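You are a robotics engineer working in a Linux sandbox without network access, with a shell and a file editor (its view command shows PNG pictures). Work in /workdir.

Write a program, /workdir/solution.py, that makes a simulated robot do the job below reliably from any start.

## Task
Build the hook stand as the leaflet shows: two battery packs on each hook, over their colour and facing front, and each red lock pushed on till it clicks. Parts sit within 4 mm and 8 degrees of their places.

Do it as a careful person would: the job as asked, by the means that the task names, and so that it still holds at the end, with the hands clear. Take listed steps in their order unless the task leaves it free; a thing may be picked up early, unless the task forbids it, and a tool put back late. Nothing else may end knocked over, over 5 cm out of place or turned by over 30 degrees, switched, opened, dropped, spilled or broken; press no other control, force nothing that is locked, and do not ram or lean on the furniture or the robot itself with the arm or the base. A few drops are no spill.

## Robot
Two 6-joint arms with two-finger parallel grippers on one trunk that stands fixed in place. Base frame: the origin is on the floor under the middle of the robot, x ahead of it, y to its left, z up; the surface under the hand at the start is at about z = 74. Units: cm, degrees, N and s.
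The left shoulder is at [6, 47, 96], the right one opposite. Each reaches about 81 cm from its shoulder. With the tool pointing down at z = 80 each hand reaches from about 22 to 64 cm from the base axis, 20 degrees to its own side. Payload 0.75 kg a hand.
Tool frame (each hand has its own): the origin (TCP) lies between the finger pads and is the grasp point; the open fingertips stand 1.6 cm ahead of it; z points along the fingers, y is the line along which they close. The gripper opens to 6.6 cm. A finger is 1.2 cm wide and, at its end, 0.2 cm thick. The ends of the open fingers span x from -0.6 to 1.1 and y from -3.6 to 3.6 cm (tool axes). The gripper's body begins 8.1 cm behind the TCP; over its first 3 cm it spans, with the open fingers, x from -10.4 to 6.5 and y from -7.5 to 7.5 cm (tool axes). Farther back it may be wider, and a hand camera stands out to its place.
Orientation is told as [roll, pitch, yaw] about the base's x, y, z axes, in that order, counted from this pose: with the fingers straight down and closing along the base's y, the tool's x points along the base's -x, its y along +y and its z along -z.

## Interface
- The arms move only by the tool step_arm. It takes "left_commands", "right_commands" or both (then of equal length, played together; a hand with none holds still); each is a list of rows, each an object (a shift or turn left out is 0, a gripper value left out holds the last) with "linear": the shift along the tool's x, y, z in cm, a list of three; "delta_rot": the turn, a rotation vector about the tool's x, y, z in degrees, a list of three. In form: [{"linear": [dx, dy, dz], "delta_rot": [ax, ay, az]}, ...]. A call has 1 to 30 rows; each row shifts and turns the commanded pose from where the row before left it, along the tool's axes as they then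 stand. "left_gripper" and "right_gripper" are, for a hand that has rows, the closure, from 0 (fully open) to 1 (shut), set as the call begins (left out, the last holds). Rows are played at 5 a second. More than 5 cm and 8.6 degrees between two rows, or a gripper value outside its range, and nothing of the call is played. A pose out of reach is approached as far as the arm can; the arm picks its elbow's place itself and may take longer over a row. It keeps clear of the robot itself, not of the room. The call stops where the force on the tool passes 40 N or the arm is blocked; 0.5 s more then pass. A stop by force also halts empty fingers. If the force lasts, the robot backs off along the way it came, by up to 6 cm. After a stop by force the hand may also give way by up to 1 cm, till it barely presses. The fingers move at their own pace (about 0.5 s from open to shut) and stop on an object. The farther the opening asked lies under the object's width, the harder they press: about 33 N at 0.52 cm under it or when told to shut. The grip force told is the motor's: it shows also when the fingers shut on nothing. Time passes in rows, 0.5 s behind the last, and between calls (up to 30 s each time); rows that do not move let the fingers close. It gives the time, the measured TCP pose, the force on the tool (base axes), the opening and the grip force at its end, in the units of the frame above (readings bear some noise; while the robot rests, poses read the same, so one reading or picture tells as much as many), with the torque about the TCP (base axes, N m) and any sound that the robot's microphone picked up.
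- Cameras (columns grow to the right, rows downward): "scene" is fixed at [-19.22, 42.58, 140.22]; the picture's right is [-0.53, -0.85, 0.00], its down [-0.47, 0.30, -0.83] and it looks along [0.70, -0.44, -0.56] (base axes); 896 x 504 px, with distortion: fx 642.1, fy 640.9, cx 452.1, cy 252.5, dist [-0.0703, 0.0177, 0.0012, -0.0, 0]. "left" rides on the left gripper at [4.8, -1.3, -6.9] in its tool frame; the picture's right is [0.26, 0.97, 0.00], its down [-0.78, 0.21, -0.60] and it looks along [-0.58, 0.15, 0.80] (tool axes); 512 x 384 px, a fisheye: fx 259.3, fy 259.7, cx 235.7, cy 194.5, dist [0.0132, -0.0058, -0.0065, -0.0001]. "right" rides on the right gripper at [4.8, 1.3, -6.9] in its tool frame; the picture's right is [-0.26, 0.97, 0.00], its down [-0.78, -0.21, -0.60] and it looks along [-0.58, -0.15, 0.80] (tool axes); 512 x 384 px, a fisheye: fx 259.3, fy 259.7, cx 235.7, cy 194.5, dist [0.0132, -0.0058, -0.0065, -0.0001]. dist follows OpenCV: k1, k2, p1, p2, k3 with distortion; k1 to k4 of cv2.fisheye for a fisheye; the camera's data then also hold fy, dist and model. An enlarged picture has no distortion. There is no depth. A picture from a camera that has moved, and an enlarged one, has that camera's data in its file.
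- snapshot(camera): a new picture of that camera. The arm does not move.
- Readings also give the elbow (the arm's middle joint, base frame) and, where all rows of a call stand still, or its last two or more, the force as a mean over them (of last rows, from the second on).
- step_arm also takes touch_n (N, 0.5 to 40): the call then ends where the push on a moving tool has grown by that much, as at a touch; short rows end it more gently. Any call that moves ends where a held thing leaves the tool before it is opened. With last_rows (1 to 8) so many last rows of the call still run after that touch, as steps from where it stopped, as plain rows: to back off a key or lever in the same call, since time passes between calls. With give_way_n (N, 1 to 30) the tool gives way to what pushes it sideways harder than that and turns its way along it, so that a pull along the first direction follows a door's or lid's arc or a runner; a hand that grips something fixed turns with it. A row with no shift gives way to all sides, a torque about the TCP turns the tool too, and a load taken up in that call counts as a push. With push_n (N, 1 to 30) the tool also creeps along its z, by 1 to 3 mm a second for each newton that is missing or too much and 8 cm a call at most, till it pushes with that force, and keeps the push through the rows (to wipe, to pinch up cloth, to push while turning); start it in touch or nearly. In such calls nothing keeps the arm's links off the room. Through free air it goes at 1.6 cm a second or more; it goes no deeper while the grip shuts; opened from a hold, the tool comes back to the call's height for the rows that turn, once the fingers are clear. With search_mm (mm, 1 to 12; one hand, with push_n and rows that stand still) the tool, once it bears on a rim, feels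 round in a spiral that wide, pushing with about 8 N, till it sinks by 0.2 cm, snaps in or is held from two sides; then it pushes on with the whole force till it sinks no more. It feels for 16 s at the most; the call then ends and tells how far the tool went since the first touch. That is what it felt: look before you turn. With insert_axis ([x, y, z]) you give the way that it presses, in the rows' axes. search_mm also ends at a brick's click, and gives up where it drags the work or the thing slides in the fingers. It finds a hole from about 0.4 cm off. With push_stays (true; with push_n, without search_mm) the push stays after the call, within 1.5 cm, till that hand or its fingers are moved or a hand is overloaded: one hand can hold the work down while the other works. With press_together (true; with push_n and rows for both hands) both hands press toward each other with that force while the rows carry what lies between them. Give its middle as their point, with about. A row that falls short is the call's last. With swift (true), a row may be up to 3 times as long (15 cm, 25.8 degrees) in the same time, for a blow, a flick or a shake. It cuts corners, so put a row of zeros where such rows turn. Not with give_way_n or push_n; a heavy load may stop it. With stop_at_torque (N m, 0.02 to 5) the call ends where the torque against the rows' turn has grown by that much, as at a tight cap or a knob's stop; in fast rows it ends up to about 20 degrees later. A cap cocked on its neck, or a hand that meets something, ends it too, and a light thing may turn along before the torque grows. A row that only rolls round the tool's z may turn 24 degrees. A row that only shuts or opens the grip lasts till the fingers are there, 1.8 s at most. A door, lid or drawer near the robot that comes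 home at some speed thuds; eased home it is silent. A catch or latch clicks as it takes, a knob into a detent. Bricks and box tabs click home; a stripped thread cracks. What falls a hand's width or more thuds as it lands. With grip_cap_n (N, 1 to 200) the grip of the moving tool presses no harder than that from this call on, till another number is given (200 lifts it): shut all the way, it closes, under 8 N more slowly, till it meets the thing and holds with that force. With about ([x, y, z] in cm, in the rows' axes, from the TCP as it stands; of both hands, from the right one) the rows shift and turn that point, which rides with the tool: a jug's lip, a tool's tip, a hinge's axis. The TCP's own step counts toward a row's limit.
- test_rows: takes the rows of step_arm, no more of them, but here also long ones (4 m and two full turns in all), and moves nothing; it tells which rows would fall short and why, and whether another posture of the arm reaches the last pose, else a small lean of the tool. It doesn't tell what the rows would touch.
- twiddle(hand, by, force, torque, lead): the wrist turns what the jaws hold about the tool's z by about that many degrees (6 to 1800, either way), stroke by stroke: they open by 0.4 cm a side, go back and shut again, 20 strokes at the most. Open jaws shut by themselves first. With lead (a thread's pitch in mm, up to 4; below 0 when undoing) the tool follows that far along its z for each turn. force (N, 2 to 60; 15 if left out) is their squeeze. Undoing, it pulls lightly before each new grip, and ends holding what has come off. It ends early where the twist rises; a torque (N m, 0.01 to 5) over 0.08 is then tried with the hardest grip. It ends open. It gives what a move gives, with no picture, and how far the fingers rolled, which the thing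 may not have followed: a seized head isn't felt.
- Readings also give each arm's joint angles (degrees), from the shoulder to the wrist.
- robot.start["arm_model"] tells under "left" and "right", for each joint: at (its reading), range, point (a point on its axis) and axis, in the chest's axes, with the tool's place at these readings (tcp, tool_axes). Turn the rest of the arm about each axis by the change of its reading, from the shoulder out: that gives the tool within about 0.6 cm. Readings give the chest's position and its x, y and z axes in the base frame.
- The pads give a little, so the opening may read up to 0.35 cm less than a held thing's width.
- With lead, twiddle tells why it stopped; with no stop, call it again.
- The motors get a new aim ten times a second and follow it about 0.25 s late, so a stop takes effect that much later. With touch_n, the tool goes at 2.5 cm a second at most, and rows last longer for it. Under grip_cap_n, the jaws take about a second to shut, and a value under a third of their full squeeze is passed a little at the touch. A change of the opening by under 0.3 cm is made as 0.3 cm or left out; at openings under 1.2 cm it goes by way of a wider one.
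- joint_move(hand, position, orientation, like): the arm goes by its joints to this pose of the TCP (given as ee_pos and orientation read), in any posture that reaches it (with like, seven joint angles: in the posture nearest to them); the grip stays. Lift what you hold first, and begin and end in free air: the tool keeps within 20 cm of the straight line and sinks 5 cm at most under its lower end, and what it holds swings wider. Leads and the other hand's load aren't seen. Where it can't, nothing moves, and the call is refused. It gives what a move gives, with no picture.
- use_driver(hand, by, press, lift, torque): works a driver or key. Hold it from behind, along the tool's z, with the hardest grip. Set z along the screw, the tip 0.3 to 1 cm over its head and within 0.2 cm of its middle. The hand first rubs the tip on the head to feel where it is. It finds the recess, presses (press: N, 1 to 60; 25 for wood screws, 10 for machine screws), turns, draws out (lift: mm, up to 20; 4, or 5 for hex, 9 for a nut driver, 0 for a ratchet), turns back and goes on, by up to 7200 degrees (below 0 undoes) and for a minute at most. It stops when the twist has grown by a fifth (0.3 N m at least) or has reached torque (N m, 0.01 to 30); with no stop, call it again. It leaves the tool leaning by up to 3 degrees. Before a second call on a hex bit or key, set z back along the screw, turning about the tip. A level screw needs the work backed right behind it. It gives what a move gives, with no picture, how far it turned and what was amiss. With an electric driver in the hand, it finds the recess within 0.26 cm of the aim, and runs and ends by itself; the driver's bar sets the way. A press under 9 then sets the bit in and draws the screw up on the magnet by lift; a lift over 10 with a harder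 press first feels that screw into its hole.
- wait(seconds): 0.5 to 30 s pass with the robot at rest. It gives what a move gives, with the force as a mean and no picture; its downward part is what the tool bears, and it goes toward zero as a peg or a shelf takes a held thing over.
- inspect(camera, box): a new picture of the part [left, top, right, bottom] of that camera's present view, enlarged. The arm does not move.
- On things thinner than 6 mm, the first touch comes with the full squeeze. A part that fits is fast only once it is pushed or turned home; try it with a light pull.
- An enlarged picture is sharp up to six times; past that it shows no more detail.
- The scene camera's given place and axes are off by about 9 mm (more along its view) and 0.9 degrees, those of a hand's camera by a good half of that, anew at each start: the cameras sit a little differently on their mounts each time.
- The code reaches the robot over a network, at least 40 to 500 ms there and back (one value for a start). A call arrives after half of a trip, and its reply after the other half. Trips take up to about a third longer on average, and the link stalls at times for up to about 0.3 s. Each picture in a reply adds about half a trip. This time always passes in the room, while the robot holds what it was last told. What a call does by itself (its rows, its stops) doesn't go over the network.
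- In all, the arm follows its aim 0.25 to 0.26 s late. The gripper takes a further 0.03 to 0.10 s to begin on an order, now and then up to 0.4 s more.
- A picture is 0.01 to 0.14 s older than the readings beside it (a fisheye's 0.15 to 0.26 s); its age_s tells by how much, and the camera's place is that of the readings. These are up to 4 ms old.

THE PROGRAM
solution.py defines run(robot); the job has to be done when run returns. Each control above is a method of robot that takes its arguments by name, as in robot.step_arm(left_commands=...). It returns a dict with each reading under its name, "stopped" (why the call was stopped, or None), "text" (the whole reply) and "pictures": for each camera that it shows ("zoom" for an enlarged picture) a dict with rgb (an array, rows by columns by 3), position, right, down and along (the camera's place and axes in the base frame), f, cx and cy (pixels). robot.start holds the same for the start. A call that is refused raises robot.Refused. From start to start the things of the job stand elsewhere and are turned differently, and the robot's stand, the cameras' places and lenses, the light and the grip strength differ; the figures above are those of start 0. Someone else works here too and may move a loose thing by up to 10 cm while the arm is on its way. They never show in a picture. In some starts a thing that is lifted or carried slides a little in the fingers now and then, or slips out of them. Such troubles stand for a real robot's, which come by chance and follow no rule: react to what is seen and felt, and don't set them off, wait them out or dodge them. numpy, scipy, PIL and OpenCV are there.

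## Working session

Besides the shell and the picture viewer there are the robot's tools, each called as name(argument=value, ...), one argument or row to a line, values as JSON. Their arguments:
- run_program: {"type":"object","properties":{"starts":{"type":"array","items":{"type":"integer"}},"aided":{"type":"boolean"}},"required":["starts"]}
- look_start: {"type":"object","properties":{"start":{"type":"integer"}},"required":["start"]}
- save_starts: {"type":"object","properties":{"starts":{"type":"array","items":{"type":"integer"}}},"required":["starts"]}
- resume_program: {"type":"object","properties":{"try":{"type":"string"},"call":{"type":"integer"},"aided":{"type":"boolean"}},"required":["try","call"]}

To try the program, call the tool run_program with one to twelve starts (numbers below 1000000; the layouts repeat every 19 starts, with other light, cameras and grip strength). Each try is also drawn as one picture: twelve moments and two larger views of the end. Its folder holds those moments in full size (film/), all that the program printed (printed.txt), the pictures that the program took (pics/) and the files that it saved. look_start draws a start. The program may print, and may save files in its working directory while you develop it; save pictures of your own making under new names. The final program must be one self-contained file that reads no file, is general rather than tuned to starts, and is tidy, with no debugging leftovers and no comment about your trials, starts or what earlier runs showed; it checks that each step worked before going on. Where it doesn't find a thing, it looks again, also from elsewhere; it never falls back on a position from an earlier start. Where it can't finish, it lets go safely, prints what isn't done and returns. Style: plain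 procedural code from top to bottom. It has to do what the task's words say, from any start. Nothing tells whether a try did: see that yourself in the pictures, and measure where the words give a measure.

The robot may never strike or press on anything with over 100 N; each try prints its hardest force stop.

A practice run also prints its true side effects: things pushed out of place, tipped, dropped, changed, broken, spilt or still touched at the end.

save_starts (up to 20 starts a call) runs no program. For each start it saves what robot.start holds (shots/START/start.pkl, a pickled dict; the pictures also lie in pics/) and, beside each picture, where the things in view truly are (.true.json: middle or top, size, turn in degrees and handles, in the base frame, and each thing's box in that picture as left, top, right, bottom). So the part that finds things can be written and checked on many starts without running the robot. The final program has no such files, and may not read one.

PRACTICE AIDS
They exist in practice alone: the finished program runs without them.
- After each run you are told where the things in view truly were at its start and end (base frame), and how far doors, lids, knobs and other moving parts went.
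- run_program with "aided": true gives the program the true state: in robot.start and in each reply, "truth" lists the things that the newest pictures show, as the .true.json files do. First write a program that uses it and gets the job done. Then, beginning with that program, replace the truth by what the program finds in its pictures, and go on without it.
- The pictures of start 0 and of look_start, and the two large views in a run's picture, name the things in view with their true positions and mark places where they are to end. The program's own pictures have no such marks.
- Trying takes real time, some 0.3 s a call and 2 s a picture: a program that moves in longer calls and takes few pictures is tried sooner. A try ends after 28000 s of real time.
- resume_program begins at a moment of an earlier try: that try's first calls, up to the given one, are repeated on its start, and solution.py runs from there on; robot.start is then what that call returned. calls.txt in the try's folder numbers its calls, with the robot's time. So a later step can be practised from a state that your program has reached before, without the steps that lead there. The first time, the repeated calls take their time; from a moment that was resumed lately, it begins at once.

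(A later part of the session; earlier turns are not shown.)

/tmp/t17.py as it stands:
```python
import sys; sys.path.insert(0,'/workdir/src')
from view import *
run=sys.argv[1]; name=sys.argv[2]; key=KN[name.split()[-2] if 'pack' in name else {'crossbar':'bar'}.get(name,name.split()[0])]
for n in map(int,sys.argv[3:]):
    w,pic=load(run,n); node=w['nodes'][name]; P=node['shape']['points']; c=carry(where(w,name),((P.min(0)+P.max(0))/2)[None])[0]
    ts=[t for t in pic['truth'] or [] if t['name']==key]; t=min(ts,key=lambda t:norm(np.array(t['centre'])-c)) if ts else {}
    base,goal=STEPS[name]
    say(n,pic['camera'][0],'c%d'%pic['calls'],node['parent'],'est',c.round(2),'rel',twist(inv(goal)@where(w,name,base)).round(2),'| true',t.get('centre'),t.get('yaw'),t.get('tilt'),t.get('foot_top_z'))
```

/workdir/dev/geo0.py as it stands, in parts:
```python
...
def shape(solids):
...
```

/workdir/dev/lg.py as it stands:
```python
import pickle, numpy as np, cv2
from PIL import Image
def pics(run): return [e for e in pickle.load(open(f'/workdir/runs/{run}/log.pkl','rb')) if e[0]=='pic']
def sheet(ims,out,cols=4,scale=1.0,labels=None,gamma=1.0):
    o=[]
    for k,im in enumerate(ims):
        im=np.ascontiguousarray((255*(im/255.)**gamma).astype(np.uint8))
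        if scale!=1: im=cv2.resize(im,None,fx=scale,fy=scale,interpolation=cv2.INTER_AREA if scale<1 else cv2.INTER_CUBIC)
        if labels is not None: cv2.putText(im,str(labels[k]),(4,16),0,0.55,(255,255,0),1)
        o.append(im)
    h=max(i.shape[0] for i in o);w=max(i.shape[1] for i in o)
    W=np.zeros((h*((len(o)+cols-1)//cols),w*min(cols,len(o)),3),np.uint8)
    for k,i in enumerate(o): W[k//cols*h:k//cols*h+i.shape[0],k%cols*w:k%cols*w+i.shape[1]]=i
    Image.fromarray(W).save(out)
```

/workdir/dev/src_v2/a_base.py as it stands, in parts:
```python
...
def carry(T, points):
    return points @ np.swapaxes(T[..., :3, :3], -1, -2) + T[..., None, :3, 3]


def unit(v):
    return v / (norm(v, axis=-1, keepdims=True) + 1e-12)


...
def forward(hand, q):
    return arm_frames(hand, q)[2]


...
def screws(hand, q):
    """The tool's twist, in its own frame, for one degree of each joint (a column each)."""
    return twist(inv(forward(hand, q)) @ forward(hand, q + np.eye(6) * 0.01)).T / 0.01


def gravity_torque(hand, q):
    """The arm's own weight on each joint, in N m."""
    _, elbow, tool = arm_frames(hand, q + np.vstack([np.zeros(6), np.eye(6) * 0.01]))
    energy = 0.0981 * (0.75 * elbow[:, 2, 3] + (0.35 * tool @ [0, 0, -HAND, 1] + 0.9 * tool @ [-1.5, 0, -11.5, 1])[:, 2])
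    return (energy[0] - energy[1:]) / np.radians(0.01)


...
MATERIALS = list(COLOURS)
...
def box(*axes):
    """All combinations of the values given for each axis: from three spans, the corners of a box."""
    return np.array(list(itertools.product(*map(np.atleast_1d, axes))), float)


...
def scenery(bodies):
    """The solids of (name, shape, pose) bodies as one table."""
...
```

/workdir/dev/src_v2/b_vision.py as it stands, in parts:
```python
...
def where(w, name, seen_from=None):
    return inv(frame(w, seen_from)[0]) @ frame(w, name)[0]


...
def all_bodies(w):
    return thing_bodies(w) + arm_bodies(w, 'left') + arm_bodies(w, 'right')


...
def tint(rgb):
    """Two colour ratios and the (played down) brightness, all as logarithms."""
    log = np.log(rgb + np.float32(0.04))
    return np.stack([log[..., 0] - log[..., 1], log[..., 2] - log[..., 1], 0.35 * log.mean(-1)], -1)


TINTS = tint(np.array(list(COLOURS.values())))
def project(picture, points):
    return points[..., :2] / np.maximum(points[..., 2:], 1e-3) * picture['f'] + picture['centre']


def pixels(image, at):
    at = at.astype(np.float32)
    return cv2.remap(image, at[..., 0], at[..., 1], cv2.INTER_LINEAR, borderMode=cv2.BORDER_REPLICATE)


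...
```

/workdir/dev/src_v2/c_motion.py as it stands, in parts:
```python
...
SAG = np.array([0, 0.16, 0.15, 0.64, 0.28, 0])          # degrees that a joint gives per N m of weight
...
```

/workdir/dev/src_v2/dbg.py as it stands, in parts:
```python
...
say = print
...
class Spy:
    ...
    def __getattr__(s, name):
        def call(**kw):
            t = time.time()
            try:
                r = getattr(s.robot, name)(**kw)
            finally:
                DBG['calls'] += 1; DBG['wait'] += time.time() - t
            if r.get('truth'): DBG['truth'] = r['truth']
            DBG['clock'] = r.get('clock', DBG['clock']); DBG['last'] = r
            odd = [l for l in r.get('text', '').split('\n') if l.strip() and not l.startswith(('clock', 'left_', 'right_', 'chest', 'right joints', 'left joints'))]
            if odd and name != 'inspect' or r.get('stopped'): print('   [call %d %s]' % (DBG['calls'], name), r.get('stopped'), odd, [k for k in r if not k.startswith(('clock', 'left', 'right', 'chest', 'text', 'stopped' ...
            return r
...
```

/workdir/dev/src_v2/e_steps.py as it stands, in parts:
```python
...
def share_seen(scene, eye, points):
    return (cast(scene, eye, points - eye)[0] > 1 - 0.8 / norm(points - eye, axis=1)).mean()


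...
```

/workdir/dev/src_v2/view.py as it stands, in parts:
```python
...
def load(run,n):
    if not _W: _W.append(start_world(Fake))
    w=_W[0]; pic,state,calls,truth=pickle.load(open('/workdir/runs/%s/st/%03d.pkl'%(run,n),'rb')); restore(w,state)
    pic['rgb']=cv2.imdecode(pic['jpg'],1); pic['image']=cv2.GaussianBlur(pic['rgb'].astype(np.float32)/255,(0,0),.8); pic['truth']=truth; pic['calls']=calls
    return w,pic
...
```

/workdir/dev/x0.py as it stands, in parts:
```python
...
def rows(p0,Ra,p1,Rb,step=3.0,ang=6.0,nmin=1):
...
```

```bash
cd /workdir; sed -i "s/'right joints', 'left joints'))/'right joints', 'left joints', 'stops so far'))/" src/dbg.py; sed -i "s/print('   \[call %d %s\]' % (DBG\['calls'\], name), r.get('stopped'), odd, .*/print('   [call %d %s]' % (DBG['calls'], name), odd)/" src/dbg.py; echo "41:"; sed -n 110,120p runs/023_start41/log.txt | cut -c1-170; echo 39:; sed -n 143,151p runs/023_start39/log.txt | cut -c1-170;  sed -n 185,191p runs/023_start39/log.txt | grep push| cut -c1-170; echo 48:; grep -E "click|push" runs/023_start48/log.txt | cut -c1-170
```

```text
41:
click plan 1.6 lock 1 l pt[-0.1,0,0] z[0,-0.4,-0.9] y[0,0.9,0.4] dy 40 hold [-10.   9.   1.] [ 0.5  0.2 -0.9]
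   push 8.0 [-7.56  0.45 -1.85] [0.12 0.13 0.27] [ 0.3   0.01 22.31] [ 0.05  0.03 -0.05]
   push 10.5 [-9.49  0.5  -1.61] [0.17 0.14 0.3 ] [ 0.25 -0.24 22.29] [ 0.06  0.03 -0.05]
   push 13.0 [-10.51  -0.43  -1.4 ] [0.2  0.15 0.43] [ 0.51  0.35 22.1 ] [ 0.07  0.03 -0.05]
   push 15.5 [-17.25   3.06  -3.36] [0.29 0.2  1.  ] [ 0.44  0.38 21.98] [ 0.08  0.03 -0.05]
   push 18.0 [-18.58   2.72  -3.49] [0.32 0.22 1.04] [ 0.88  0.4  21.64] [ 0.08  0.03 -0.05]
   push 20.5 [-17.42  -0.14  -1.69] [0.41 0.23 1.17] [ 1.62  0.65 21.14] [ 0.09  0.03 -0.06]
   push 23.0 [-24.67   4.56  -2.83] [0.48 0.21 1.43] [ 1.56  1.08 21.  ] [ 0.11  0.03 -0.06]
   push 25.5 [-25.7    3.5   -2.17] [0.55 0.25 1.55] [ 2.12  1.35 20.48] [ 0.13  0.03 -0.06]
   push 28.0 [-20.41  -1.61  -0.6 ] [0.77 0.35 1.57] [ 2.37  1.8  20.5 ] [ 0.17  0.03 -0.05]
   [call 928 step_arm] stopped in row 3 (left hand): the arm was blocked; the commanded pose is now the measured one ['stops so far: 1', 'stopped in row 3 (left hand): th
39:
click plan 1.6 lock 4 r pt[-0.1,0,0] z[0.4,0,-0.9] y[0,1,0] dy 46 hold [-10.  -9.   1.] [ 0.7 -0.3 -0.7]
   push 8.0 [-6.9  -0.5  -1.83] [0.14 0.01 0.26] [-0.88  0.8  20.17] [ 0.05 -0.03 -0.03]
   push 10.5 [-11.14  -3.44  -2.83] [0.19 0.03 0.68] [-0.58  0.82 20.52] [ 0.05 -0.04 -0.03]
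   push 13.0 [-11.14  -0.15  -1.65] [0.23 0.04 0.69] [-0.46  0.79 20.55] [ 0.05 -0.04 -0.03]
   push 15.5 [-15.1   -2.94  -2.38] [0.29 0.04 0.74] [-0.72  0.74 20.53] [ 0.05 -0.04 -0.04]
   push 18.0 [-18.91  -4.42  -3.32] [0.36 0.05 0.94] [-0.79  0.37 20.41] [ 0.05 -0.04 -0.04]
   push 20.5 [-19.51  -3.34  -2.93] [0.39 0.04 0.94] [-0.29  0.75 20.74] [ 0.05 -0.04 -0.04]
   push 23.0 [-18.08   2.78  -1.06] [0.42 0.07 0.97] [-0.41  0.61 20.34] [ 0.05 -0.04 -0.04]
   [call 1061 step_arm] stopped in row 3 (right hand): the arm was blocked; the commanded pose is now the measured one ['stops so far: 1', 'stopped in row 3 (right hand):
   push 8.0 [-5.33  2.66 -0.79] [ 0.27 -0.06  0.26] [ 0.07 -0.32  0.75] [-0.1   0.56 -1.4 ]
   push 10.5 [-10.04  -0.75  -2.52] [ 0.32 -0.1   0.41] [-0.02  0.04  0.93] [-0.11  0.58 -1.44]
   push 13.0 [-9.86  1.33 -1.32] [ 0.4  -0.07  0.68] [-0.15 -0.15  0.81] [-0.13  0.57 -1.49]
   push 15.5 [-8.82  1.47 -2.67] [ 1.95 -1.24  0.78] [-0.12  0.11  0.59] [-0.15  0.59 -1.53]
48:
click plan 4.1 lock 1 l pt[-0.1,0,0] z[0.6,0,-0.8] y[0,1,0] dy 27 hold [-10.   0.   1.] [ 0.5  0.5 -0.7]
   push 8.0 [-6.17 -0.68 -1.93] [0.04 0.02 0.02] [ 2.21  2.59 20.39] [ 0.06  0.09 -0.08]
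   push 10.5 [-9.23 -0.62 -1.63] [0.12 0.07 0.09] [ 2.85  3.56 19.77] [ 0.06  0.1  -0.1 ]
   push 13.0 [-11.55  -1.12  -0.11] [0.14 0.06 0.13] [ 2.65  3.55 20.3 ] [ 0.07  0.09 -0.1 ]
   push 15.5 [-13.1   -0.58  -0.54] [0.16 0.04 0.17] [ 2.86  3.67 20.5 ] [ 0.07  0.09 -0.1 ]
   push 18.0 [-12.67  -1.62  -2.71] [0.25 0.03 0.21] [ 2.05  2.42 20.6 ] [ 0.08  0.09 -0.1 ]
clicked [-0.71  0.8   0.04  0.07  0.03  0.06] [-0.05  0.1   0.01 -0.48  0.03  0.  ]
click plan 2.2 lock 2 l pt[-0.1,0,0] z[0.4,0,-0.9] y[0,1,0] dy 34 hold [-10.  -0.   1.] [ 0.5  0.5 -0.7]
   push 8.0 [-4.54 -2.58 -1.44] [ 0.08 -0.02  0.01] [-1.73 -3.36 23.16] [ 0.08  0.06 -0.1 ]
   push 10.5 [-7.8  -2.29 -0.94] [0.13 0.01 0.06] [-1.4  -2.01 22.33] [ 0.09  0.06 -0.1 ]
   push 13.0 [-9.72 -0.65 -1.83] [0.15 0.04 0.1 ] [-1.2  -2.08 22.44] [ 0.1   0.06 -0.1 ]
   push 15.5 [-10.82  -2.19  -1.03] [0.17 0.05 0.16] [-0.43 -1.39 21.63] [ 0.1   0.05 -0.09]
   push 18.0 [-13.93  -0.87  -1.46] [0.21 0.05 0.21] [ 0.08 -0.79 21.57] [ 0.12  0.05 -0.09]
   push 20.5 [-14.15  -1.41  -3.16] [0.29 0.08 0.35] [-0.26 -0.57 21.66] [ 0.12  0.06 -0.09]
clicked [-0.46  1.08  0.55  0.07 -0.02  0.07] [-0.05  0.1  -0.09 -0.42  0.06  0.  ]
click plan 1.6 lock 3 l pt[-0.1,0,0] z[0.4,0,-0.9] y[0,1,0] dy 41 hold [-10.  -6.   1.] [ 0.7  0.3 -0.7]
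   push 8.0 [-6.42 -0.24 -1.38] [0.09 0.01 0.08] [-0.3  -0.09 21.95] [ 0.01  0.07 -0.04]
   push 10.5 [-8.53 -1.28 -0.81] [ 0.17 -0.05  0.34] [-0.54 -0.31 21.94] [ 0.02  0.06 -0.04]
   push 13.0 [-9.64 -1.9  -0.84] [ 0.18 -0.06  0.35] [-0.54 -0.04 22.13] [ 0.02  0.05 -0.04]
   push 15.5 [-14.14   1.66  -2.23] [ 0.22 -0.    0.61] [-0.27  0.2  21.92] [ 0.03  0.05 -0.05]
   push 18.0 [-12.61  -2.63  -1.96] [ 0.32 -0.04  0.66] [-0.29 -0.16 22.4 ] [ 0.03  0.04 -0.05]
clicked [-0.2   1.09  0.79  0.04 -0.06  0.19] [-0.04  0.1  -0.1  -0.36  0.08  0.01]
click plan 1.5 lock 4 r pt[-0.1,0,0] z[0.2,0.4,-0.9] y[0,0.9,0.4] dy 46 hold [-10. -12.   1.] [ 0.6 -0.3 -0.7]
   push 8.0 [-4.68  2.94 -0.91] [ 0.04 -0.18 -0.03] [ 2.86 -3.4  20.06] [ 0.03  0.01 -0.01]
   push 10.5 [-8.61  0.65 -1.61] [ 0.05 -0.22  0.09] [ 3.13 -3.4  20.1 ] [ 0.03  0.01 -0.01]
   push 13.0 [-6.11  5.01  0.36] [ 0.09 -0.15  0.17] [ 3.7  -4.11 19.28] [ 0.04  0.02 -0.01]
   push 15.5 [-12.91   0.54  -0.8 ] [ 0.11 -0.22  0.2 ] [ 4.48 -4.73 19.04] [ 0.04  0.02 -0.02]
   push 18.0 [-14.96  -0.16  -1.95] [ 0.13 -0.3   0.35] [ 4.01 -4.19 19.28] [ 0.05  0.02 -0.02]
   push 20.5 [-13.61   3.82  -1.33] [ 0.23 -0.29  0.39] [ 4.61 -4.88 18.71] [ 0.06  0.02 -0.02]
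clicked [ 0.51  1.65  0.83  0.02 -0.22  0.3 ] [-0.04  0.11 -0.04 -0.31  0.03  0.01]
SETBACK the lock 4 has not clicked [c1089 p539 1398s cpu199] [0.0, 5.07]
```

```bash
cd /workdir; cat > /tmp/t18.py <<'E'
import sys; sys.path.insert(0,'/workdir/src')
from view import *
run,a,b=sys.argv[1],int(sys.argv[2]),int(sys.argv[3])
ev=pickle.load(open('/workdir/runs/%s/events.pkl'%run,'rb'))
R=[e[1][0] for e in ev if e[0]=='take_readings']
np.set_printoptions(precision=2,suppress=True,linewidth=220)
q0=None
for p in pickle.load(open('/workdir/runs/%s/plays.pkl'%run,'rb')):
    if a<=p['call']<=b:
        h=p['hand']; q=p['after']; r=[r for r in R if np.allclose(r[h+'_contact_force'],p['force']) and h+'_mean force' in r]
        r=r[0] if r else None
        T=forward(h,q); S=screws(h,q); F=np.array(p['force']); M=np.array(r[h+'_moment']) if r else np.zeros(3)
        tau=np.degrees(0.01)*(-F@T[:3,:3])@S[3:]+(-M@T[:3,:3])@S[:3]
        if q0 is None: q0=q; say('q',q,'G',gravity_torque(h,q))
        say(p['call'],h[0],'dq',q-q0,'lead',p['aim']-q+SAG*gravity_torque(h,q),'tau',tau,'F',F,'M',M)
E
python /tmp/t18.py 023_start41 918 928; python /tmp/t18.py 023_start39 1053 1061
```

```text
q [  54.36   63.01   47.02  -22.26   43.46 -132.9 ] G [ 0.    9.49  3.71  0.12  0.22 -0.01]
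918 r dq [0. 0. 0. 0. 0. 0.] lead [-0.18  4.41  0.35  1.42  1.61  0.09] tau [-0.26 15.44  8.32  1.03  1.56 -0.05] F [-1.7 -1.3 23.6] M [ 0.03 -0.03 -0.05]
919 l dq [-19.38 -18.99   5.96  44.72  22.76 166.51] lead [-2.18 -0.4  -0.55 -0.73 -0.91  0.37] tau [-3.16 -1.89 -2.44 -0.49 -1.62  0.  ] F [-8.2  0.4 -2.6] M [ 0.02  0.02 -0.01]
920 l dq [-19.43 -19.04   6.01  44.76  22.65 166.63] lead [-2.85 -0.18 -1.21 -0.95 -0.66  0.27] tau [-4.08 -1.46 -2.68 -0.76 -2.13  0.03] F [-10.9   0.9  -1.7] M [ 0.    0.06 -0.07]
921 l dq [-19.48 -19.08   5.87  44.84  22.79 166.62] lead [-3.48 -0.1  -1.35 -1.18 -0.81  0.28] tau [-4.79 -1.24 -2.32 -1.07 -1.97 -0.02] F [-10.5  -1.   -1.3] M [ 0.01  0.17 -0.07]
922 l dq [-19.54 -19.21   5.    44.64  23.66 166.72] lead [-4.09  0.05 -0.7  -1.14 -1.73  0.19] tau [-5.89 -2.74 -4.77 -1.08 -3.64  0.01] F [-18.1   3.3  -3.6] M [-0.13  0.09 -0.07]
923 l dq [-19.6  -19.23   5.    44.74  23.64 166.86] lead [-4.75  0.29 -1.25 -1.41 -1.6   0.06] tau [-6.48 -2.38 -4.4  -1.33 -3.49 -0.05] F [-18.    1.8  -3. ] M [-0.11  0.13 -0.02]
924 l dq [-19.64 -19.14   4.59  44.65  23.88 166.92] lead [-5.37  0.23 -1.04 -1.47 -1.9  -0.  ] tau [-7.52 -2.04 -3.93 -1.62 -3.33 -0.03] F [-17.6  -0.7  -2.3] M [ 0.06  0.21 -0.07]
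925 l dq [-19.69 -19.06   3.95  44.67  24.36 166.84] lead [-6.03  0.35 -0.9  -1.65 -2.29  0.09] tau [-8.25 -2.61 -5.72 -1.66 -4.79 -0.03] F [-24.6   3.8  -3.2] M [-0.12  0.12 -0.04]
926 l dq [-19.78 -19.08   3.79  44.73  24.47 166.89] lead [-6.64  0.53 -1.17 -1.87 -2.34  0.05] tau [-9.14 -1.99 -5.32 -1.99 -4.77 -0.03] F [-25.3   2.5  -2.2] M [-0.12  0.14 -0.05]
927 l dq [-19.98 -19.09   3.83  44.78  24.14 166.86] lead [-7.14  0.69 -1.61 -2.08 -1.97  0.1 ] tau [-9.05 -1.74 -4.11 -2.08 -3.81 -0.03] F [-20.4  -1.5  -1.7] M [ 0.05  0.3  -0.12]
q [ 57.87  47.52  87.43 -77.72  24.05 -27.96] G [ 0.    8.18  3.05  0.13 -0.03 -0.07]
1053 l dq [0. 0. 0. 0. 0. 0.] lead [-0.02  3.33  1.54  1.58 -0.49 -0.62] tau [ 0.05 12.15  6.51  1.2  -0.75  0.02] F [-0.8  1.2 20.7] M [-0.11 -0.21 -0.04]
1054 r dq [ -1.53  -0.04 -40.41  54.78  49.01 -92.95] lead [-2.63 -1.34  1.29 -1.29 -1.32  0.53] tau [-3.05 -1.73 -1.78 -1.25 -0.84  0.  ] F [-7.1 -0.6 -2.5] M [0.02 0.06 0.01]
1055 r dq [ -1.56  -0.15 -40.98  54.85  49.48 -93.07] lead [-3.48 -1.08  1.3  -1.54 -1.68  0.43] tau [-3.94 -1.46 -2.32 -1.56 -1.55  0.01] F [-10.9  -2.8  -1.8] M [0.01 0.06 0.01]
1056 r dq [ -1.69  -0.18 -40.99  55.2   49.36 -93.22] lead [-4.15 -1.03  1.04 -2.11 -1.54  0.49] tau [-4.88 -1.77 -2.35 -1.88 -1.38 -0.03] F [-11.7  -1.3  -2.4] M [ 0.04  0.07 -0.01]
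1057 r dq [ -1.75  -0.11 -41.22  55.23  49.48 -93.34] lead [-4.88 -1.09  1.08 -2.37 -1.68  0.55] tau [-5.32 -1.83 -3.23 -2.18 -2.29  0.02] F [-15.3  -4.5  -2.1] M [0.04 0.18 0.04]
1058 r dq [ -1.78  -0.06 -41.67  55.2   49.78 -93.32] lead [-5.65 -1.08  1.27 -2.57 -1.96  0.45] tau [-7.42 -2.72 -3.98 -2.9  -2.56 -0.05] F [-19.3  -3.7  -3.6] M [ 0.05  0.09 -0.03]
1059 r dq [ -1.89  -0.05 -41.74  55.49  49.77 -93.62] lead [-6.35 -0.98  1.02 -3.07 -1.93  0.63] tau [-7.65 -2.2  -3.77 -2.87 -2.64 -0.  ] F [-19.8  -3.7  -2.6] M [-0.03  0.11 -0.02]
1060 r dq [ -1.9   -0.07 -41.73  55.45  49.65 -93.62] lead [-7.13 -0.94  0.86 -3.27 -1.83  0.59] tau [-9.   -0.81 -1.97 -2.99 -1.49  0.02] F [-17.6   2.3  -0.4] M [-0.16  0.24 -0.06]
```

```bash
cd /workdir; cat /tmp/t12.py; python src/view.py 023_start41 none 0.7 3 157 158 159 160 163 164
```

```text
import sys; sys.path.insert(0,'/workdir/src')
from view import *
run,name=sys.argv[1:3]; ims=[]
for n in map(int,sys.argv[3:]):
    w,pic=load(run,n); im=picture_of(run,n,'fit',2); w,pic=load(run,n)
    c=(project(pic,carry(where(w,name,pic['camera']),np.zeros((1,3))))[0]*2).astype(int); r=int(2*pic['f']*float(os.environ.get('R',2.6))/norm(where(w,name,pic['camera'])[:3,3]))
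    im=cv2.copyMakeBorder(im,r,r,r,r,0)[c[1]:c[1]+2*r,c[0]:c[0]+2*r]; ims.append(cv2.resize(im,(330,330),interpolation=cv2.INTER_AREA))
sheet(ims,'/tmp/a.png',int(os.environ.get('C',3)),1,labels=sys.argv[3:])
```

View /tmp/a.png

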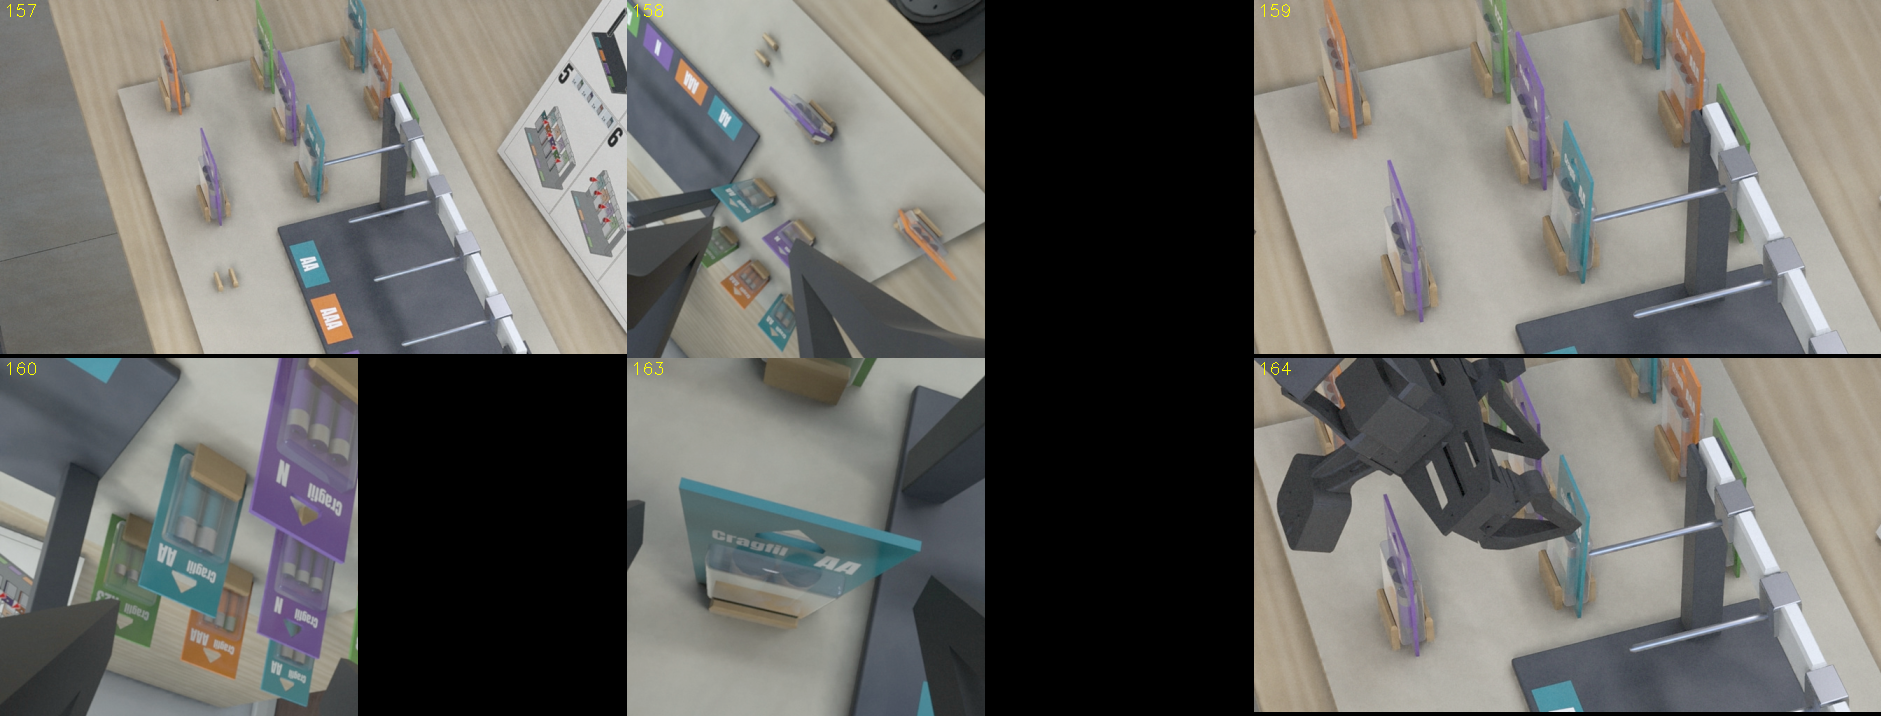

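```bash
cd /workdir; cat > /tmp/t19.py <<'E'
import sys,glob; sys.path.insert(0,'/workdir/src')
from view import *
out=[]
for run in sys.argv[2:]:
    fs=sorted(glob.glob('/workdir/runs/%s/st/*.pkl'%run))
    for f in fs[8::2]:
        n=int(f[-7:-4]); w,pic=load(run,n); cam=where(w,pic['camera']); sc=None
        for name,node in w['nodes'].items():
            if 'pack' not in name or node.get('lost'): continue
            if run.endswith('41') and name=='teal pack 1' and n>150: continue
            T=where(w,name); facing=unit((T-cam)[:3,3])@T[:3,0]
            if abs(facing)<0.3: continue
            ys,zs=np.linspace(2.8,-2.8,57)*np.sign(facing),np.linspace(4.75,-4.75,96)
            P=carry(T,box(-0.125*np.sign(facing),ys,zs)); C=carry(inv(cam),P); at=project(pic,C)
            top=box(0,ys,zs)[:,2]>1.2
            if C[:,2].min()<2 or not((at[top]>0)&(at[top]<pic['image'].shape[1::-1])).all(): continue
            if sc is None: B=all_bodies(w); sc=1
            seen=share_seen(scenery([b for b in B if b[0]!=name]),cam[:3,3],P[top][::20])
            if seen<.8: continue
            im=pixels(pic['image'],at.reshape(57,96,2)).transpose(1,0,2)
            out.append(dict(run=run,n=n,name=name,facing=facing,im=(im*255).astype(np.uint8),res=pic['f']/norm((T-cam)[:3,3]),cam=pic['camera'],seen=seen))
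pickle.dump(out,open(sys.argv[1],'wb')); say(len(out),sum(o['facing']<0 for o in out))
E
(OMP_NUM_THREADS=1 python /tmp/t19.py /tmp/f1.pkl 023_start41 023_start46 023_start47 022_start32 022_start27 & OMP_NUM_THREADS=1 python /tmp/t19.py /tmp/f2.pkl 023_start48 023_start56 023_start39 022_start24 020_start21; wait)
python - <<'E'
import pickle,numpy as np,cv2
D=pickle.load(open('/tmp/f1.pkl','rb'))+pickle.load(open('/tmp/f2.pkl','rb')); rng=np.random.default_rng(0); rows=[]
for sg in (1,-1):
  for rep in range(2):
    row=[]
    for col in ('teal','orange','purple','green'):
        c=[d for d in D if col in d['name'] and d['facing']*sg>(.6 if rep==0 else .3) and d['res']>(15 if rep==0 else 5)]
        for k in rng.permutation(len(c))[:4]: row.append(cv2.resize(c[k]['im'],None,fx=1.7,fy=1.7))
        while len(row)%4 or not c: row.append(np.zeros((163,97,3),np.uint8)); c=[1]
    rows.append(np.hstack(row))
cv2.imwrite('/tmp/a.png',np.vstack(rows)[...,::-1])
E
```

```text
712 13
1121 5
```

View /tmp/a.png

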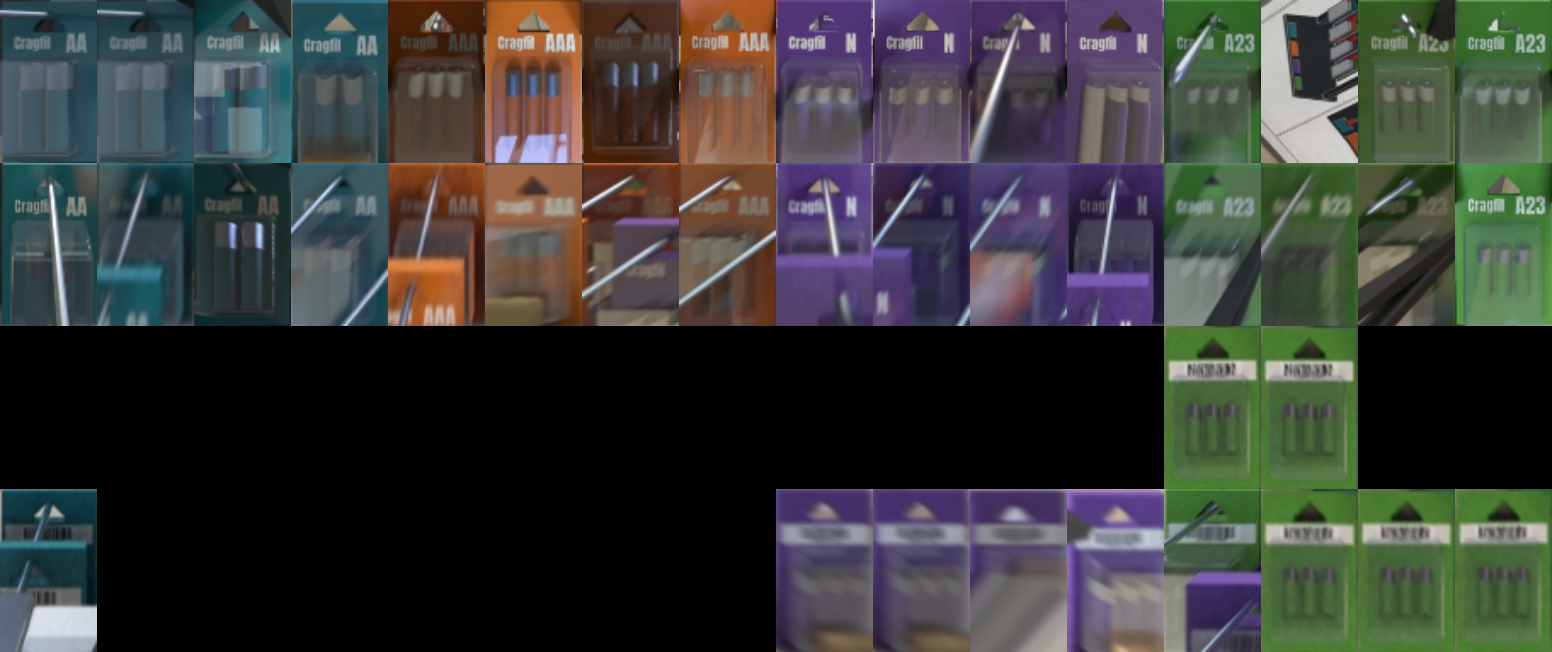

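```bash
cd /workdir; cat > /tmp/t20.py <<'E'
import sys; sys.path.insert(0,'/workdir/src')
from view import *
D=pickle.load(open('/tmp/f1.pkl','rb'))+pickle.load(open('/tmp/f2.pkl','rb'))
def at(im,y,z): P=box(y,z); return pixels(im,np.c_[(2.8-P[:,0])*10,(4.75-P[:,1])*10][None])[0]
for mode in range(4):
  F=[];Bk=[]
  for d in D:
    im=d['im'].astype(np.float32)/255; t=TINTS[MATERIALS.index(d['name'].split()[0]),:2]
    band=tint(at(im,np.linspace(-2.2,2.2,23),np.linspace(1.75,2.45,5)))[:,:2]@t/(t@t); card=tint(at(im,(-2.4,-2,-1.6,1.6,2,2.4),(3.7,4,4.3)))[:,:2]@t/(t@t)
    c=max(np.median(card),.05)
    f=[band.mean()/c,np.percentile(band,85)/c,np.percentile(band,93)/c,np.percentile(band.reshape(23,5).mean(1),90)/c][mode]
    if c>.45: (F if d['facing']>0 else Bk).append(f)
  say(mode,len(F),np.percentile(F,[0,1,2,5,10,25,50,90]),np.sort(Bk))
E
python /tmp/t20.py
```

```text
0 1327 [0.13 0.23 0.27 0.29 0.32 0.38 0.45 0.63] [-0.02 -0.    0.    0.01  0.01  0.01  0.01  0.04  0.05  0.06  0.07  0.07  0.08  0.08  0.09  0.09  0.19  0.22]
1 1327 [0.35 0.49 0.51 0.56 0.65 0.76 0.89 1.13] [-0.01  0.01  0.02  0.03  0.04  0.04  0.05  0.06  0.07  0.1   0.11  0.12  0.13  0.15  0.16  0.17  0.31  0.45]
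2 1327 [0.45 0.57 0.61 0.73 0.78 0.89 0.97 1.23] [-0.    0.02  0.02  0.04  0.04  0.05  0.08  0.11  0.12  0.14  0.14  0.15  0.19  0.21  0.25  0.3   0.35  0.54]
3 1327 [0.3  0.46 0.5  0.55 0.62 0.75 0.88 1.14] [-0.01  0.01  0.01  0.02  0.02  0.03  0.05  0.07  0.08  0.08  0.08  0.09  0.1   0.1   0.12  0.15  0.25  0.31]
```

```bash
cd /workdir; cat > /tmp/t21.py <<'E'
import sys; sys.path.insert(0,'/workdir/src')
from view import *
run,a,b=sys.argv[1],int(sys.argv[2]),int(sys.argv[3])
for p in pickle.load(open('/workdir/runs/%s/plays.pkl'%run,'rb')):
    if a<=p['call']<=b:
        h=p['hand']; q=p['after']
        say(p['call'],h[0],len(p['path']),int(p['free']),'at',forward(h,q)[:3,3],'off',(forward(h,q)-forward(h,p['path'][-1]))[:3,3],'dq',q-p['path'][-1],'F',np.array(p['force']),'q',q.round(0))
E
python /tmp/t21.py 023_start46 722 737; python /tmp/t21.py 023_start56 815 823;  python /tmp/t21.py 023_start41 790 797; python src/view.py 023_start46 fit 0.6 4 383 384 385 392
```

```text
722 r 35 1 at [ 34.42 -43.83 104.15] off [0.01 0.16 0.03] dq [ 0.24 -0.32  0.31  0.13 -0.55  0.13] F [-0.5  0.2 -1. ] q [  7. -25. 120.  -0.  67.  -0.]
725 l 40 1 at [63.63 18.3  86.43] off [ 0.12 -0.12  0.24] dq [ 0.    0.41 -1.17 -0.    0.71  0.28] F [ 2.4 -0.8  1.3] q [15. 55. 50. 46. 61. 93.]
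728 l 3 1 at [63.98 16.66 84.35] off [-0.01  0.01 -0.2 ] dq [-0.11  0.6  -0.76  0.16  0.67 -0.28] F [-6.1  1.8  0.4] q [17. 59. 45. 45. 61. 94.]
731 l 2 1 at [64.36 15.3  83.07] off [-0.    0.   -0.04] dq [-0.01  0.36 -0.73 -0.28  0.56  0.34] F [-6.5  2.5  1.9] q [18. 63. 41. 44. 60. 96.]
734 l 3 0 at [64.16 15.24 83.16] off [-0.23 -0.03 -1.11] dq [ 0.11  0.82  0.33  0.06 -0.33 -0.39] F [10.1 -3.  -7.1] q [18. 62. 41. 44. 60. 97.]
735 l 1 0 at [64.38 15.23 83.22] off [-0.01 -0.03  0.14] dq [ 0.06 -0.21  0.13 -0.12 -0.06 -0.29] F [-4.3  1.4  2.2] q [18. 62. 41. 44. 60. 96.]
737 l 5 1 at [63.56 18.34 86.33] off [-0.02  0.11 -0.13] dq [-0.08 -0.06  0.35  0.06 -0.18  0.11] F [ 5.6 -1.7 -1.9] q [15. 54. 51. 46. 61. 93.]
816 l 2 1 at [68.58 29.8  82.88] off [-0.04 -0.05  0.23] dq [ 0.11 -0.44  0.36 -0.27 -0.13  0.34] F [-5.3  0.5  0.2] q [ 5. 60. 46. 43. 61. 93.]
817 l 1 1 at [68.61 29.87 82.65] off [-0.01  0.02 -0.  ] dq [-0.    0.17 -0.44 -0.29  0.41  0.22] F [-6.4 -0.1  1.3] q [ 5. 60. 45. 43. 61. 93.]
820 l 3 0 at [68.47 29.8  82.78] off [-0.17 -0.04 -1.09] dq [ 0.15  0.81  0.24 -0.29 -0.47 -0.39] F [ 4.6 -0.2 -6.9] q [ 5. 60. 45. 43. 62. 93.]
821 l 1 0 at [68.66 29.86 82.74] off [0.03 0.03 0.07] dq [-0.12 -0.26  0.62  0.7  -0.46 -1.41] F [1.3 0.9 5. ] q [ 5. 60. 45. 44. 61. 91.]
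823 l 5 1 at [67.61 32.84 85.56] off [ 0.06  0.02 -0.31] dq [-0.02  0.25  0.16  0.22 -0.45 -0.43] F [ 7.1 -0.4 -1.8] q [ 2. 54. 52. 44. 63. 88.]
791 l 2 1 at [64.64 20.4  83.67] off [-0.03 -0.09 -0.13] dq [ 0.13  0.06  0.07 -0.11 -0.18 -0.02] F [-7.4  1.5  1. ] q [12. 63. 40. 49. 69. 92.]
794 l 3 0 at [64.83 20.25 85.02] off [ 0.03 -0.03  0.09] dq [-0.02  0.53 -1.22 -0.13  0.8   0.48] F [ 0.1  0.4 -2.7] q [12. 63. 38. 49. 70. 93.]
795 l 2 0 at [64.76 20.32 85.68] off [-0.02  0.05 -0.26] dq [-0.02  0.18  0.09 -0.04 -0.08  0.  ] F [ 7.1 -1.6 -1.9] q [12. 62. 39. 48. 70. 94.]
796 l 3 0 at [64.85 20.28 87.06] off [ 0.09  0.03 -0.1 ] dq [-0.06  0.63 -1.05 -0.06  0.5   0.37] F [ 0.  -1.4 -2.3] q [12. 61. 37. 48. 72. 95.]
383 kit 44 0.96 (0.0,0.02,s0); stand 33 0.98 (0.0,0.07,s2); green2 79 0.85 (0.3,0.04,s1)
384 kit 29 0.98 (0.0,0.00,s0); crossbar 66 0.80 (0.0,0.02,s0); hook2 78 0.74 (0.1,0.00,s0); hook3 81 0.70 (0.2,0.01,s0); hook4 61 0.76 (0.0,0.01,s0); purple1 34 0.99 (0.0,0.00,s0); orange1 27 0.99 (0.0,0.00,s0); green1 19 1.00 (0.1,0.01,s0); purple2 34 0.88 (0.0,0.00,s0); orange2 36 0.97 (0.0,0.00,s0)
385 kit 41 0.96 (0.0,0.02,s0); stand 47 0.99 (0.0,0.05,s1); green2 72 0.98 (0.2,0.03,s1)
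392 kit 52 0.94 (0.2,0.15,s1); stand 39 0.97 (0.0,0.03,s0)
```

View /tmp/a.png

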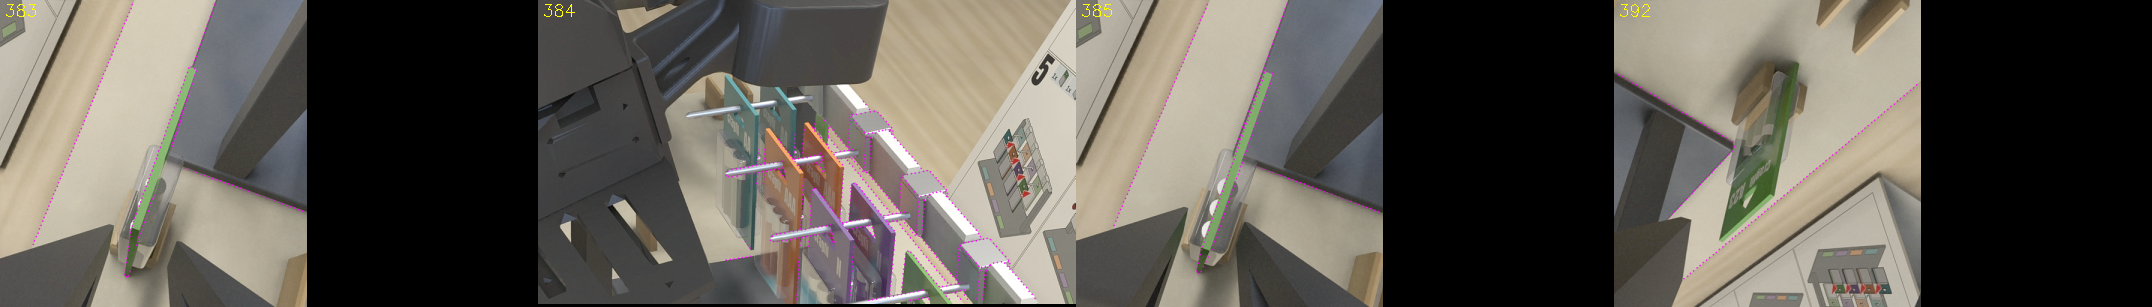

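```bash
cd /workdir; grep -v -E "stops so far: .'\] \[|^(== setback|search|   patch)" runs/023_start39/log.txt | cut -c1-190 | awk '/jump stand p536/{f=1} f' | head -48
```

```text
   jump stand p536 [ 0.01  0.03  3.28  1.   -0.25  0.02] 0.89
SETBACK the lock 4 is not where it was thought to be [c1109 p537 1352s cpu191] [0.0, 5.1]
   identify hook 4 2.4 0.70 2.4 0.70 ev 0.74 [  1.52  -4.56   2.52   1.42 -11.46  17.04]
   identify hook 4 0.1 0.51 0.3 0.53 ev 0.75 [ 58.9  -88.49 -29.98  -3.57 -12.92  12.87]
   identify hook 4 0.0 0.50 0.0 0.51 ev 0.79 [  6.02 151.71 -46.74  -2.77 -12.11   8.  ]
   identify hook 4 0.4 0.92 0.4 0.93 ev 0.11 [ 37.82  60.94 -46.41  18.01   8.11   4.16]
found hook 4 on kit at [72.26 20.21 82.81] x [ 0.3 -0.2 -0.9] z [ 0.5 -0.8  0.4] ('err', array([20.36, -0.29, -8.09]), -87.0, 90) [c1198 p588 1490s cpu238]
   identify lock 4 0.1 0.52 0.2 0.55 ev 0.78 [-25.37 159.27  -7.83  15.99   9.25  13.98]
   identify lock 4 1.2 0.70 1.6 0.77 ev 0.97 [   8.52   -2.33 -177.49   -3.14  -10.91    1.69]
found lock 4 on kit at [52.74 -0.67 76.79] x [1.  0.  0.1] z [-0.1  0.   1. ] ('err', array([  4.74,  -6.27, -13.41]), -87.0, 90) [c1207 p594 1505s cpu243]
plan hook 4 6.5 l pt[-7.4,0,-1.4] z[0.9,0,0.5] y[0,1,0] > r pt[-2.6,0,-1.5] z[0.4,0.3,-0.8] y[0,0.9,0.4] @[32,6,84] width 1.70 [c1207 p594 1506s cpu244]
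SETBACK the left arm cannot go straight there [c1230 p599 1517s cpu245] [0.0, 5.1]
   identify hook 4 0.4 0.55 0.4 0.55 ev 0.84 [ 76.66 -57.26 -73.43  -0.28  -9.38   1.15]
   identify hook 4 0.2 0.54 0.2 0.54 ev 0.91 [-72.81 -28.36 -20.95   1.73 -10.97   3.16]
   [call 1263 step_arm] stopped in row 20 (left hand): the force on the tool passed its limit at 53 N (the readings are from after the stop); the commanded pose is now the measured one ['sto
   [call 1264 joint_move] None ['stops so far: 2, the hardest at 53 N'] ['stops so far', 'truth']
SETBACK the left arm stopped: stopped in row 20 (left hand): the force on the tool passed its limit at 53 N (the readings are from after the stop); the commanded pose is now the measured one
   [call 1265 step_arm] stopped in row 4 (left hand): the held thing left the tool; the commanded pose is now the measured one ['stops so far: 2, the hardest at 53 N', 'stopped in row 4 (lef
   [call 1266 joint_move] None ['stops so far: 2, the hardest at 53 N'] ['stops so far', 'truth']
SETBACK the left arm stopped: stopped in row 4 (left hand): the held thing left the tool; the commanded pose is now the measured one [c1266 p613 1561s cpu257] [1.75, 5.1]
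   [call 1267 step_arm] None ['stops so far: 2, the hardest at 53 N'] ['stops so far', 'truth']
   [call 1270 step_arm] None ['stops so far: 2, the hardest at 53 N'] ['stops so far', 'truth']
   [call 1273 step_arm] None ['stops so far: 2, the hardest at 53 N'] ['stops so far', 'truth']
   [call 1274 step_arm] None ['stops so far: 2, the hardest at 53 N'] ['stops so far', 'truth']
   [call 1277 step_arm] None ['stops so far: 2, the hardest at 53 N'] ['stops so far', 'truth']
   [call 1278 step_arm] None ['stops so far: 2, the hardest at 53 N'] ['stops so far', 'truth']
   [call 1281 step_arm] None ['stops so far: 2, the hardest at 53 N'] ['stops so far', 'truth']
   [call 1282 step_arm] None ['stops so far: 2, the hardest at 53 N'] ['stops so far', 'truth']
   [call 1285 step_arm] None ['stops so far: 2, the hardest at 53 N'] ['stops so far', 'truth']
   [call 1286 step_arm] None ['stops so far: 2, the hardest at 53 N'] ['stops so far', 'truth']
   [call 1289 step_arm] None ['stops so far: 2, the hardest at 53 N'] ['stops so far', 'truth']
   [call 1290 step_arm] None ['stops so far: 2, the hardest at 53 N'] ['stops so far', 'truth']
   [call 1293 step_arm] None ['stops so far: 2, the hardest at 53 N'] ['stops so far', 'truth']
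   [call 1294 step_arm] None ['stops so far: 2, the hardest at 53 N'] ['stops so far', 'truth']
   [call 1297 step_arm] None ['stops so far: 2, the hardest at 53 N'] ['stops so far', 'truth']
   [call 1300 step_arm] None ['stops so far: 2, the hardest at 53 N'] ['stops so far', 'truth']
   [call 1301 step_arm] None ['stops so far: 2, the hardest at 53 N'] ['stops so far', 'truth']
   [call 1304 step_arm] None ['stops so far: 2, the hardest at 53 N'] ['stops so far', 'truth']
   [call 1305 step_arm] None ['stops so far: 2, the hardest at 53 N'] ['stops so far', 'truth']
   [call 1308 step_arm] None ['stops so far: 2, the hardest at 53 N'] ['stops so far', 'truth']
   [call 1311 step_arm] None ['stops so far: 2, the hardest at 53 N'] ['stops so far', 'truth']
   [call 1314 step_arm] None ['stops so far: 2, the hardest at 53 N'] ['stops so far', 'truth']
   [call 1315 step_arm] None ['stops so far: 2, the hardest at 53 N'] ['stops so far', 'truth']
   [call 1318 step_arm] None ['stops so far: 2, the hardest at 53 N'] ['stops so far', 'truth']
   [call 1321 step_arm] None ['stops so far: 2, the hardest at 53 N'] ['stops so far', 'truth']
   [call 1322 step_arm] None ['stops so far: 2, the hardest at 53 N'] ['stops so far', 'truth']
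   [call 1325 step_arm] None ['stops so far: 2, the hardest at 53 N'] ['stops so far', 'truth']
   [call 1328 step_arm] None ['stops so far: 2, the hardest at 53 N'] ['stops so far', 'truth']
```

```bash
cd /workdir; python src/view.py 023_start39 fit 0.65 3 536 537 538 539 540 543 | cut -c1-420; python /tmp/t17.py 023_start39 "hook 4" 535 537 538 540 541
```

```text
   jump stand p536 [ 0.03 -0.    3.2   1.   -0.27  0.03] 0.86
536 stand!JUMP 74 0.86 (3.2,1.03,s4); hook4 12 0.37 (0.1,0.03,s0); lock4 48 0.57 (1.1,0.41,s5); purple2 14 0.95 (0.1,0.04,s0); green2 23 0.82 (0.1,0.09,s2)
   jump stand p537 [-0.03 -0.02  3.36  1.01 -0.25 -0.  ] 0.91
537 kit 43 0.87 (0.1,0.04,s3); stand!JUMP 74 0.91 (3.4,1.04,s4); crossbar 34 0.87 (0.0,0.04,s0); hook3 27 0.83 (0.0,0.00,s0); lock3 45 0.98 (0.3,0.02,s0); hook4 50 0.47 (0.1,0.03,s0); purple1 8 0.99 (0.0,0.01,s0); green1 24 0.58 (0.2,0.01,s0); purple2 23 0.95 (0.3,0.01,s1); orange2 9 0.99 (0.1,0.02,s0)
538 kit 158 0.97 (0.0,0.05,s4); stand 182 0.97 (0.0,0.04,s2); crossbar 62 0.91 (0.0,0.01,s0); hook1 32 0.83 (0.2,0.01,s0); lock1 19 0.98 (0.1,0.01,s0); hook2 32 0.80 (0.2,0.01,s0); lock2 20 0.98 (0.1,0.01,s0); hook3 29 0.82 (0.2,0.02,s0); lock3 20 0.98 (0.1,0.01,s0); hook4 30 0.50 (0.0,0.02,s0); lock4 21 0.66 (1.6,0.13,s1); purple1 18 0.96 (0.0,0.01,s0); orange1 16 0.83 (0.0,0.01,s0); teal1 16 0.98 (0.1,0.01,s0); gre
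539 kit 68 0.96 (0.0,0.05,s4); stand 176 0.96 (0.0,0.05,s2); crossbar 74 0.92 (0.0,0.00,s0); hook1 43 0.78 (0.1,0.01,s0); lock1 25 0.98 (0.1,0.01,s0); hook2 44 0.76 (0.1,0.00,s0); lock2 26 0.99 (0.1,0.01,s0); hook3 39 0.73 (0.1,0.01,s0); lock3 26 0.98 (0.0,0.01,s0); hook4 46 0.52 (0.1,0.01,s0); lock4 27 0.58 (1.1,0.04,s1); purple1 22 0.99 (0.0,0.01,s0); orange1 24 0.99 (0.1,0.01,s0); teal1 21 0.89 (0.0,0.00,s0); gree
540 kit 83 0.96 (0.1,0.06,s4); stand 167 0.95 (0.1,0.05,s3); crossbar 60 0.88 (0.0,0.01,s0); hook2 24 0.95 (0.1,0.00,s0); lock2 23 0.97 (0.1,0.01,s0); hook3 61 0.70 (0.2,0.02,s0); lock3 45 0.98 (0.3,0.00,s0); hook4 75 0.48 (0.1,0.02,s0); lock4 45 0.46 (2.3,0.02,s0); purple1 42 0.99 (0.2,0.01,s0); orange1 14 0.99 (0.2,0.01,s0); green1 40 0.42 (0.2,0.01,s0); purple2 41 0.98 (0.2,0.01,s0); green2 39 0.43 (0.2,0.00,s0); 
543 kit 84 0.95 (0.1,0.06,s4); stand 179 0.96 (0.1,0.04,s3); crossbar 73 0.81 (0.0,0.01,s0); hook2 29 0.77 (0.1,0.01,s0); lock2 38 0.99 (0.2,0.00,s0); hook3 59 0.75 (0.2,0.02,s0); lock3 39 0.98 (0.2,0.00,s0); purple1 37 0.98 (0.1,0.01,s0); orange1 19 0.99 (0.1,0.01,s0); purple2 37 0.98 (0.1,0.01,s0); orange2 28 0.98 (0.1,0.01,s0); teal2 13 0.99 (0.2,0.01,s0)
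535 r c1095 crossbar est [51.5  -0.74 91.05] rel [ 0.16  0.76 -0.03  0.01  0.15  0.03] | true [51.5, -1.0, 90.9] -90.0 90 [89.4, 92.3]
537 s c1109 crossbar est [51.5  -0.74 91.05] rel [ 0.16  0.76 -0.03  0.01  0.15  0.03] | true [53.2, -1.7, 90.9] -87.0 90 [89.4, 92.3]
538 s c1115 crossbar est [53.15 -1.25 91.05] rel [ 0.16  0.77 -0.01  0.01  0.15  0.03] | true [53.2, -1.7, 90.9] -87.0 90 [89.4, 92.3]
540 s c1117 crossbar est [53.16 -1.27 91.05] rel [0.15 0.78 0.   0.01 0.15 0.03] | true [53.2, -1.7, 90.9] -87.0 90 [89.4, 92.3]
541 s c1119 crossbar est [53.17 -1.26 91.05] rel [0.15 0.78 0.   0.01 0.14 0.03] | true [53.2, -1.7, 90.9] -87.0 90 [89.4, 92.3]
```

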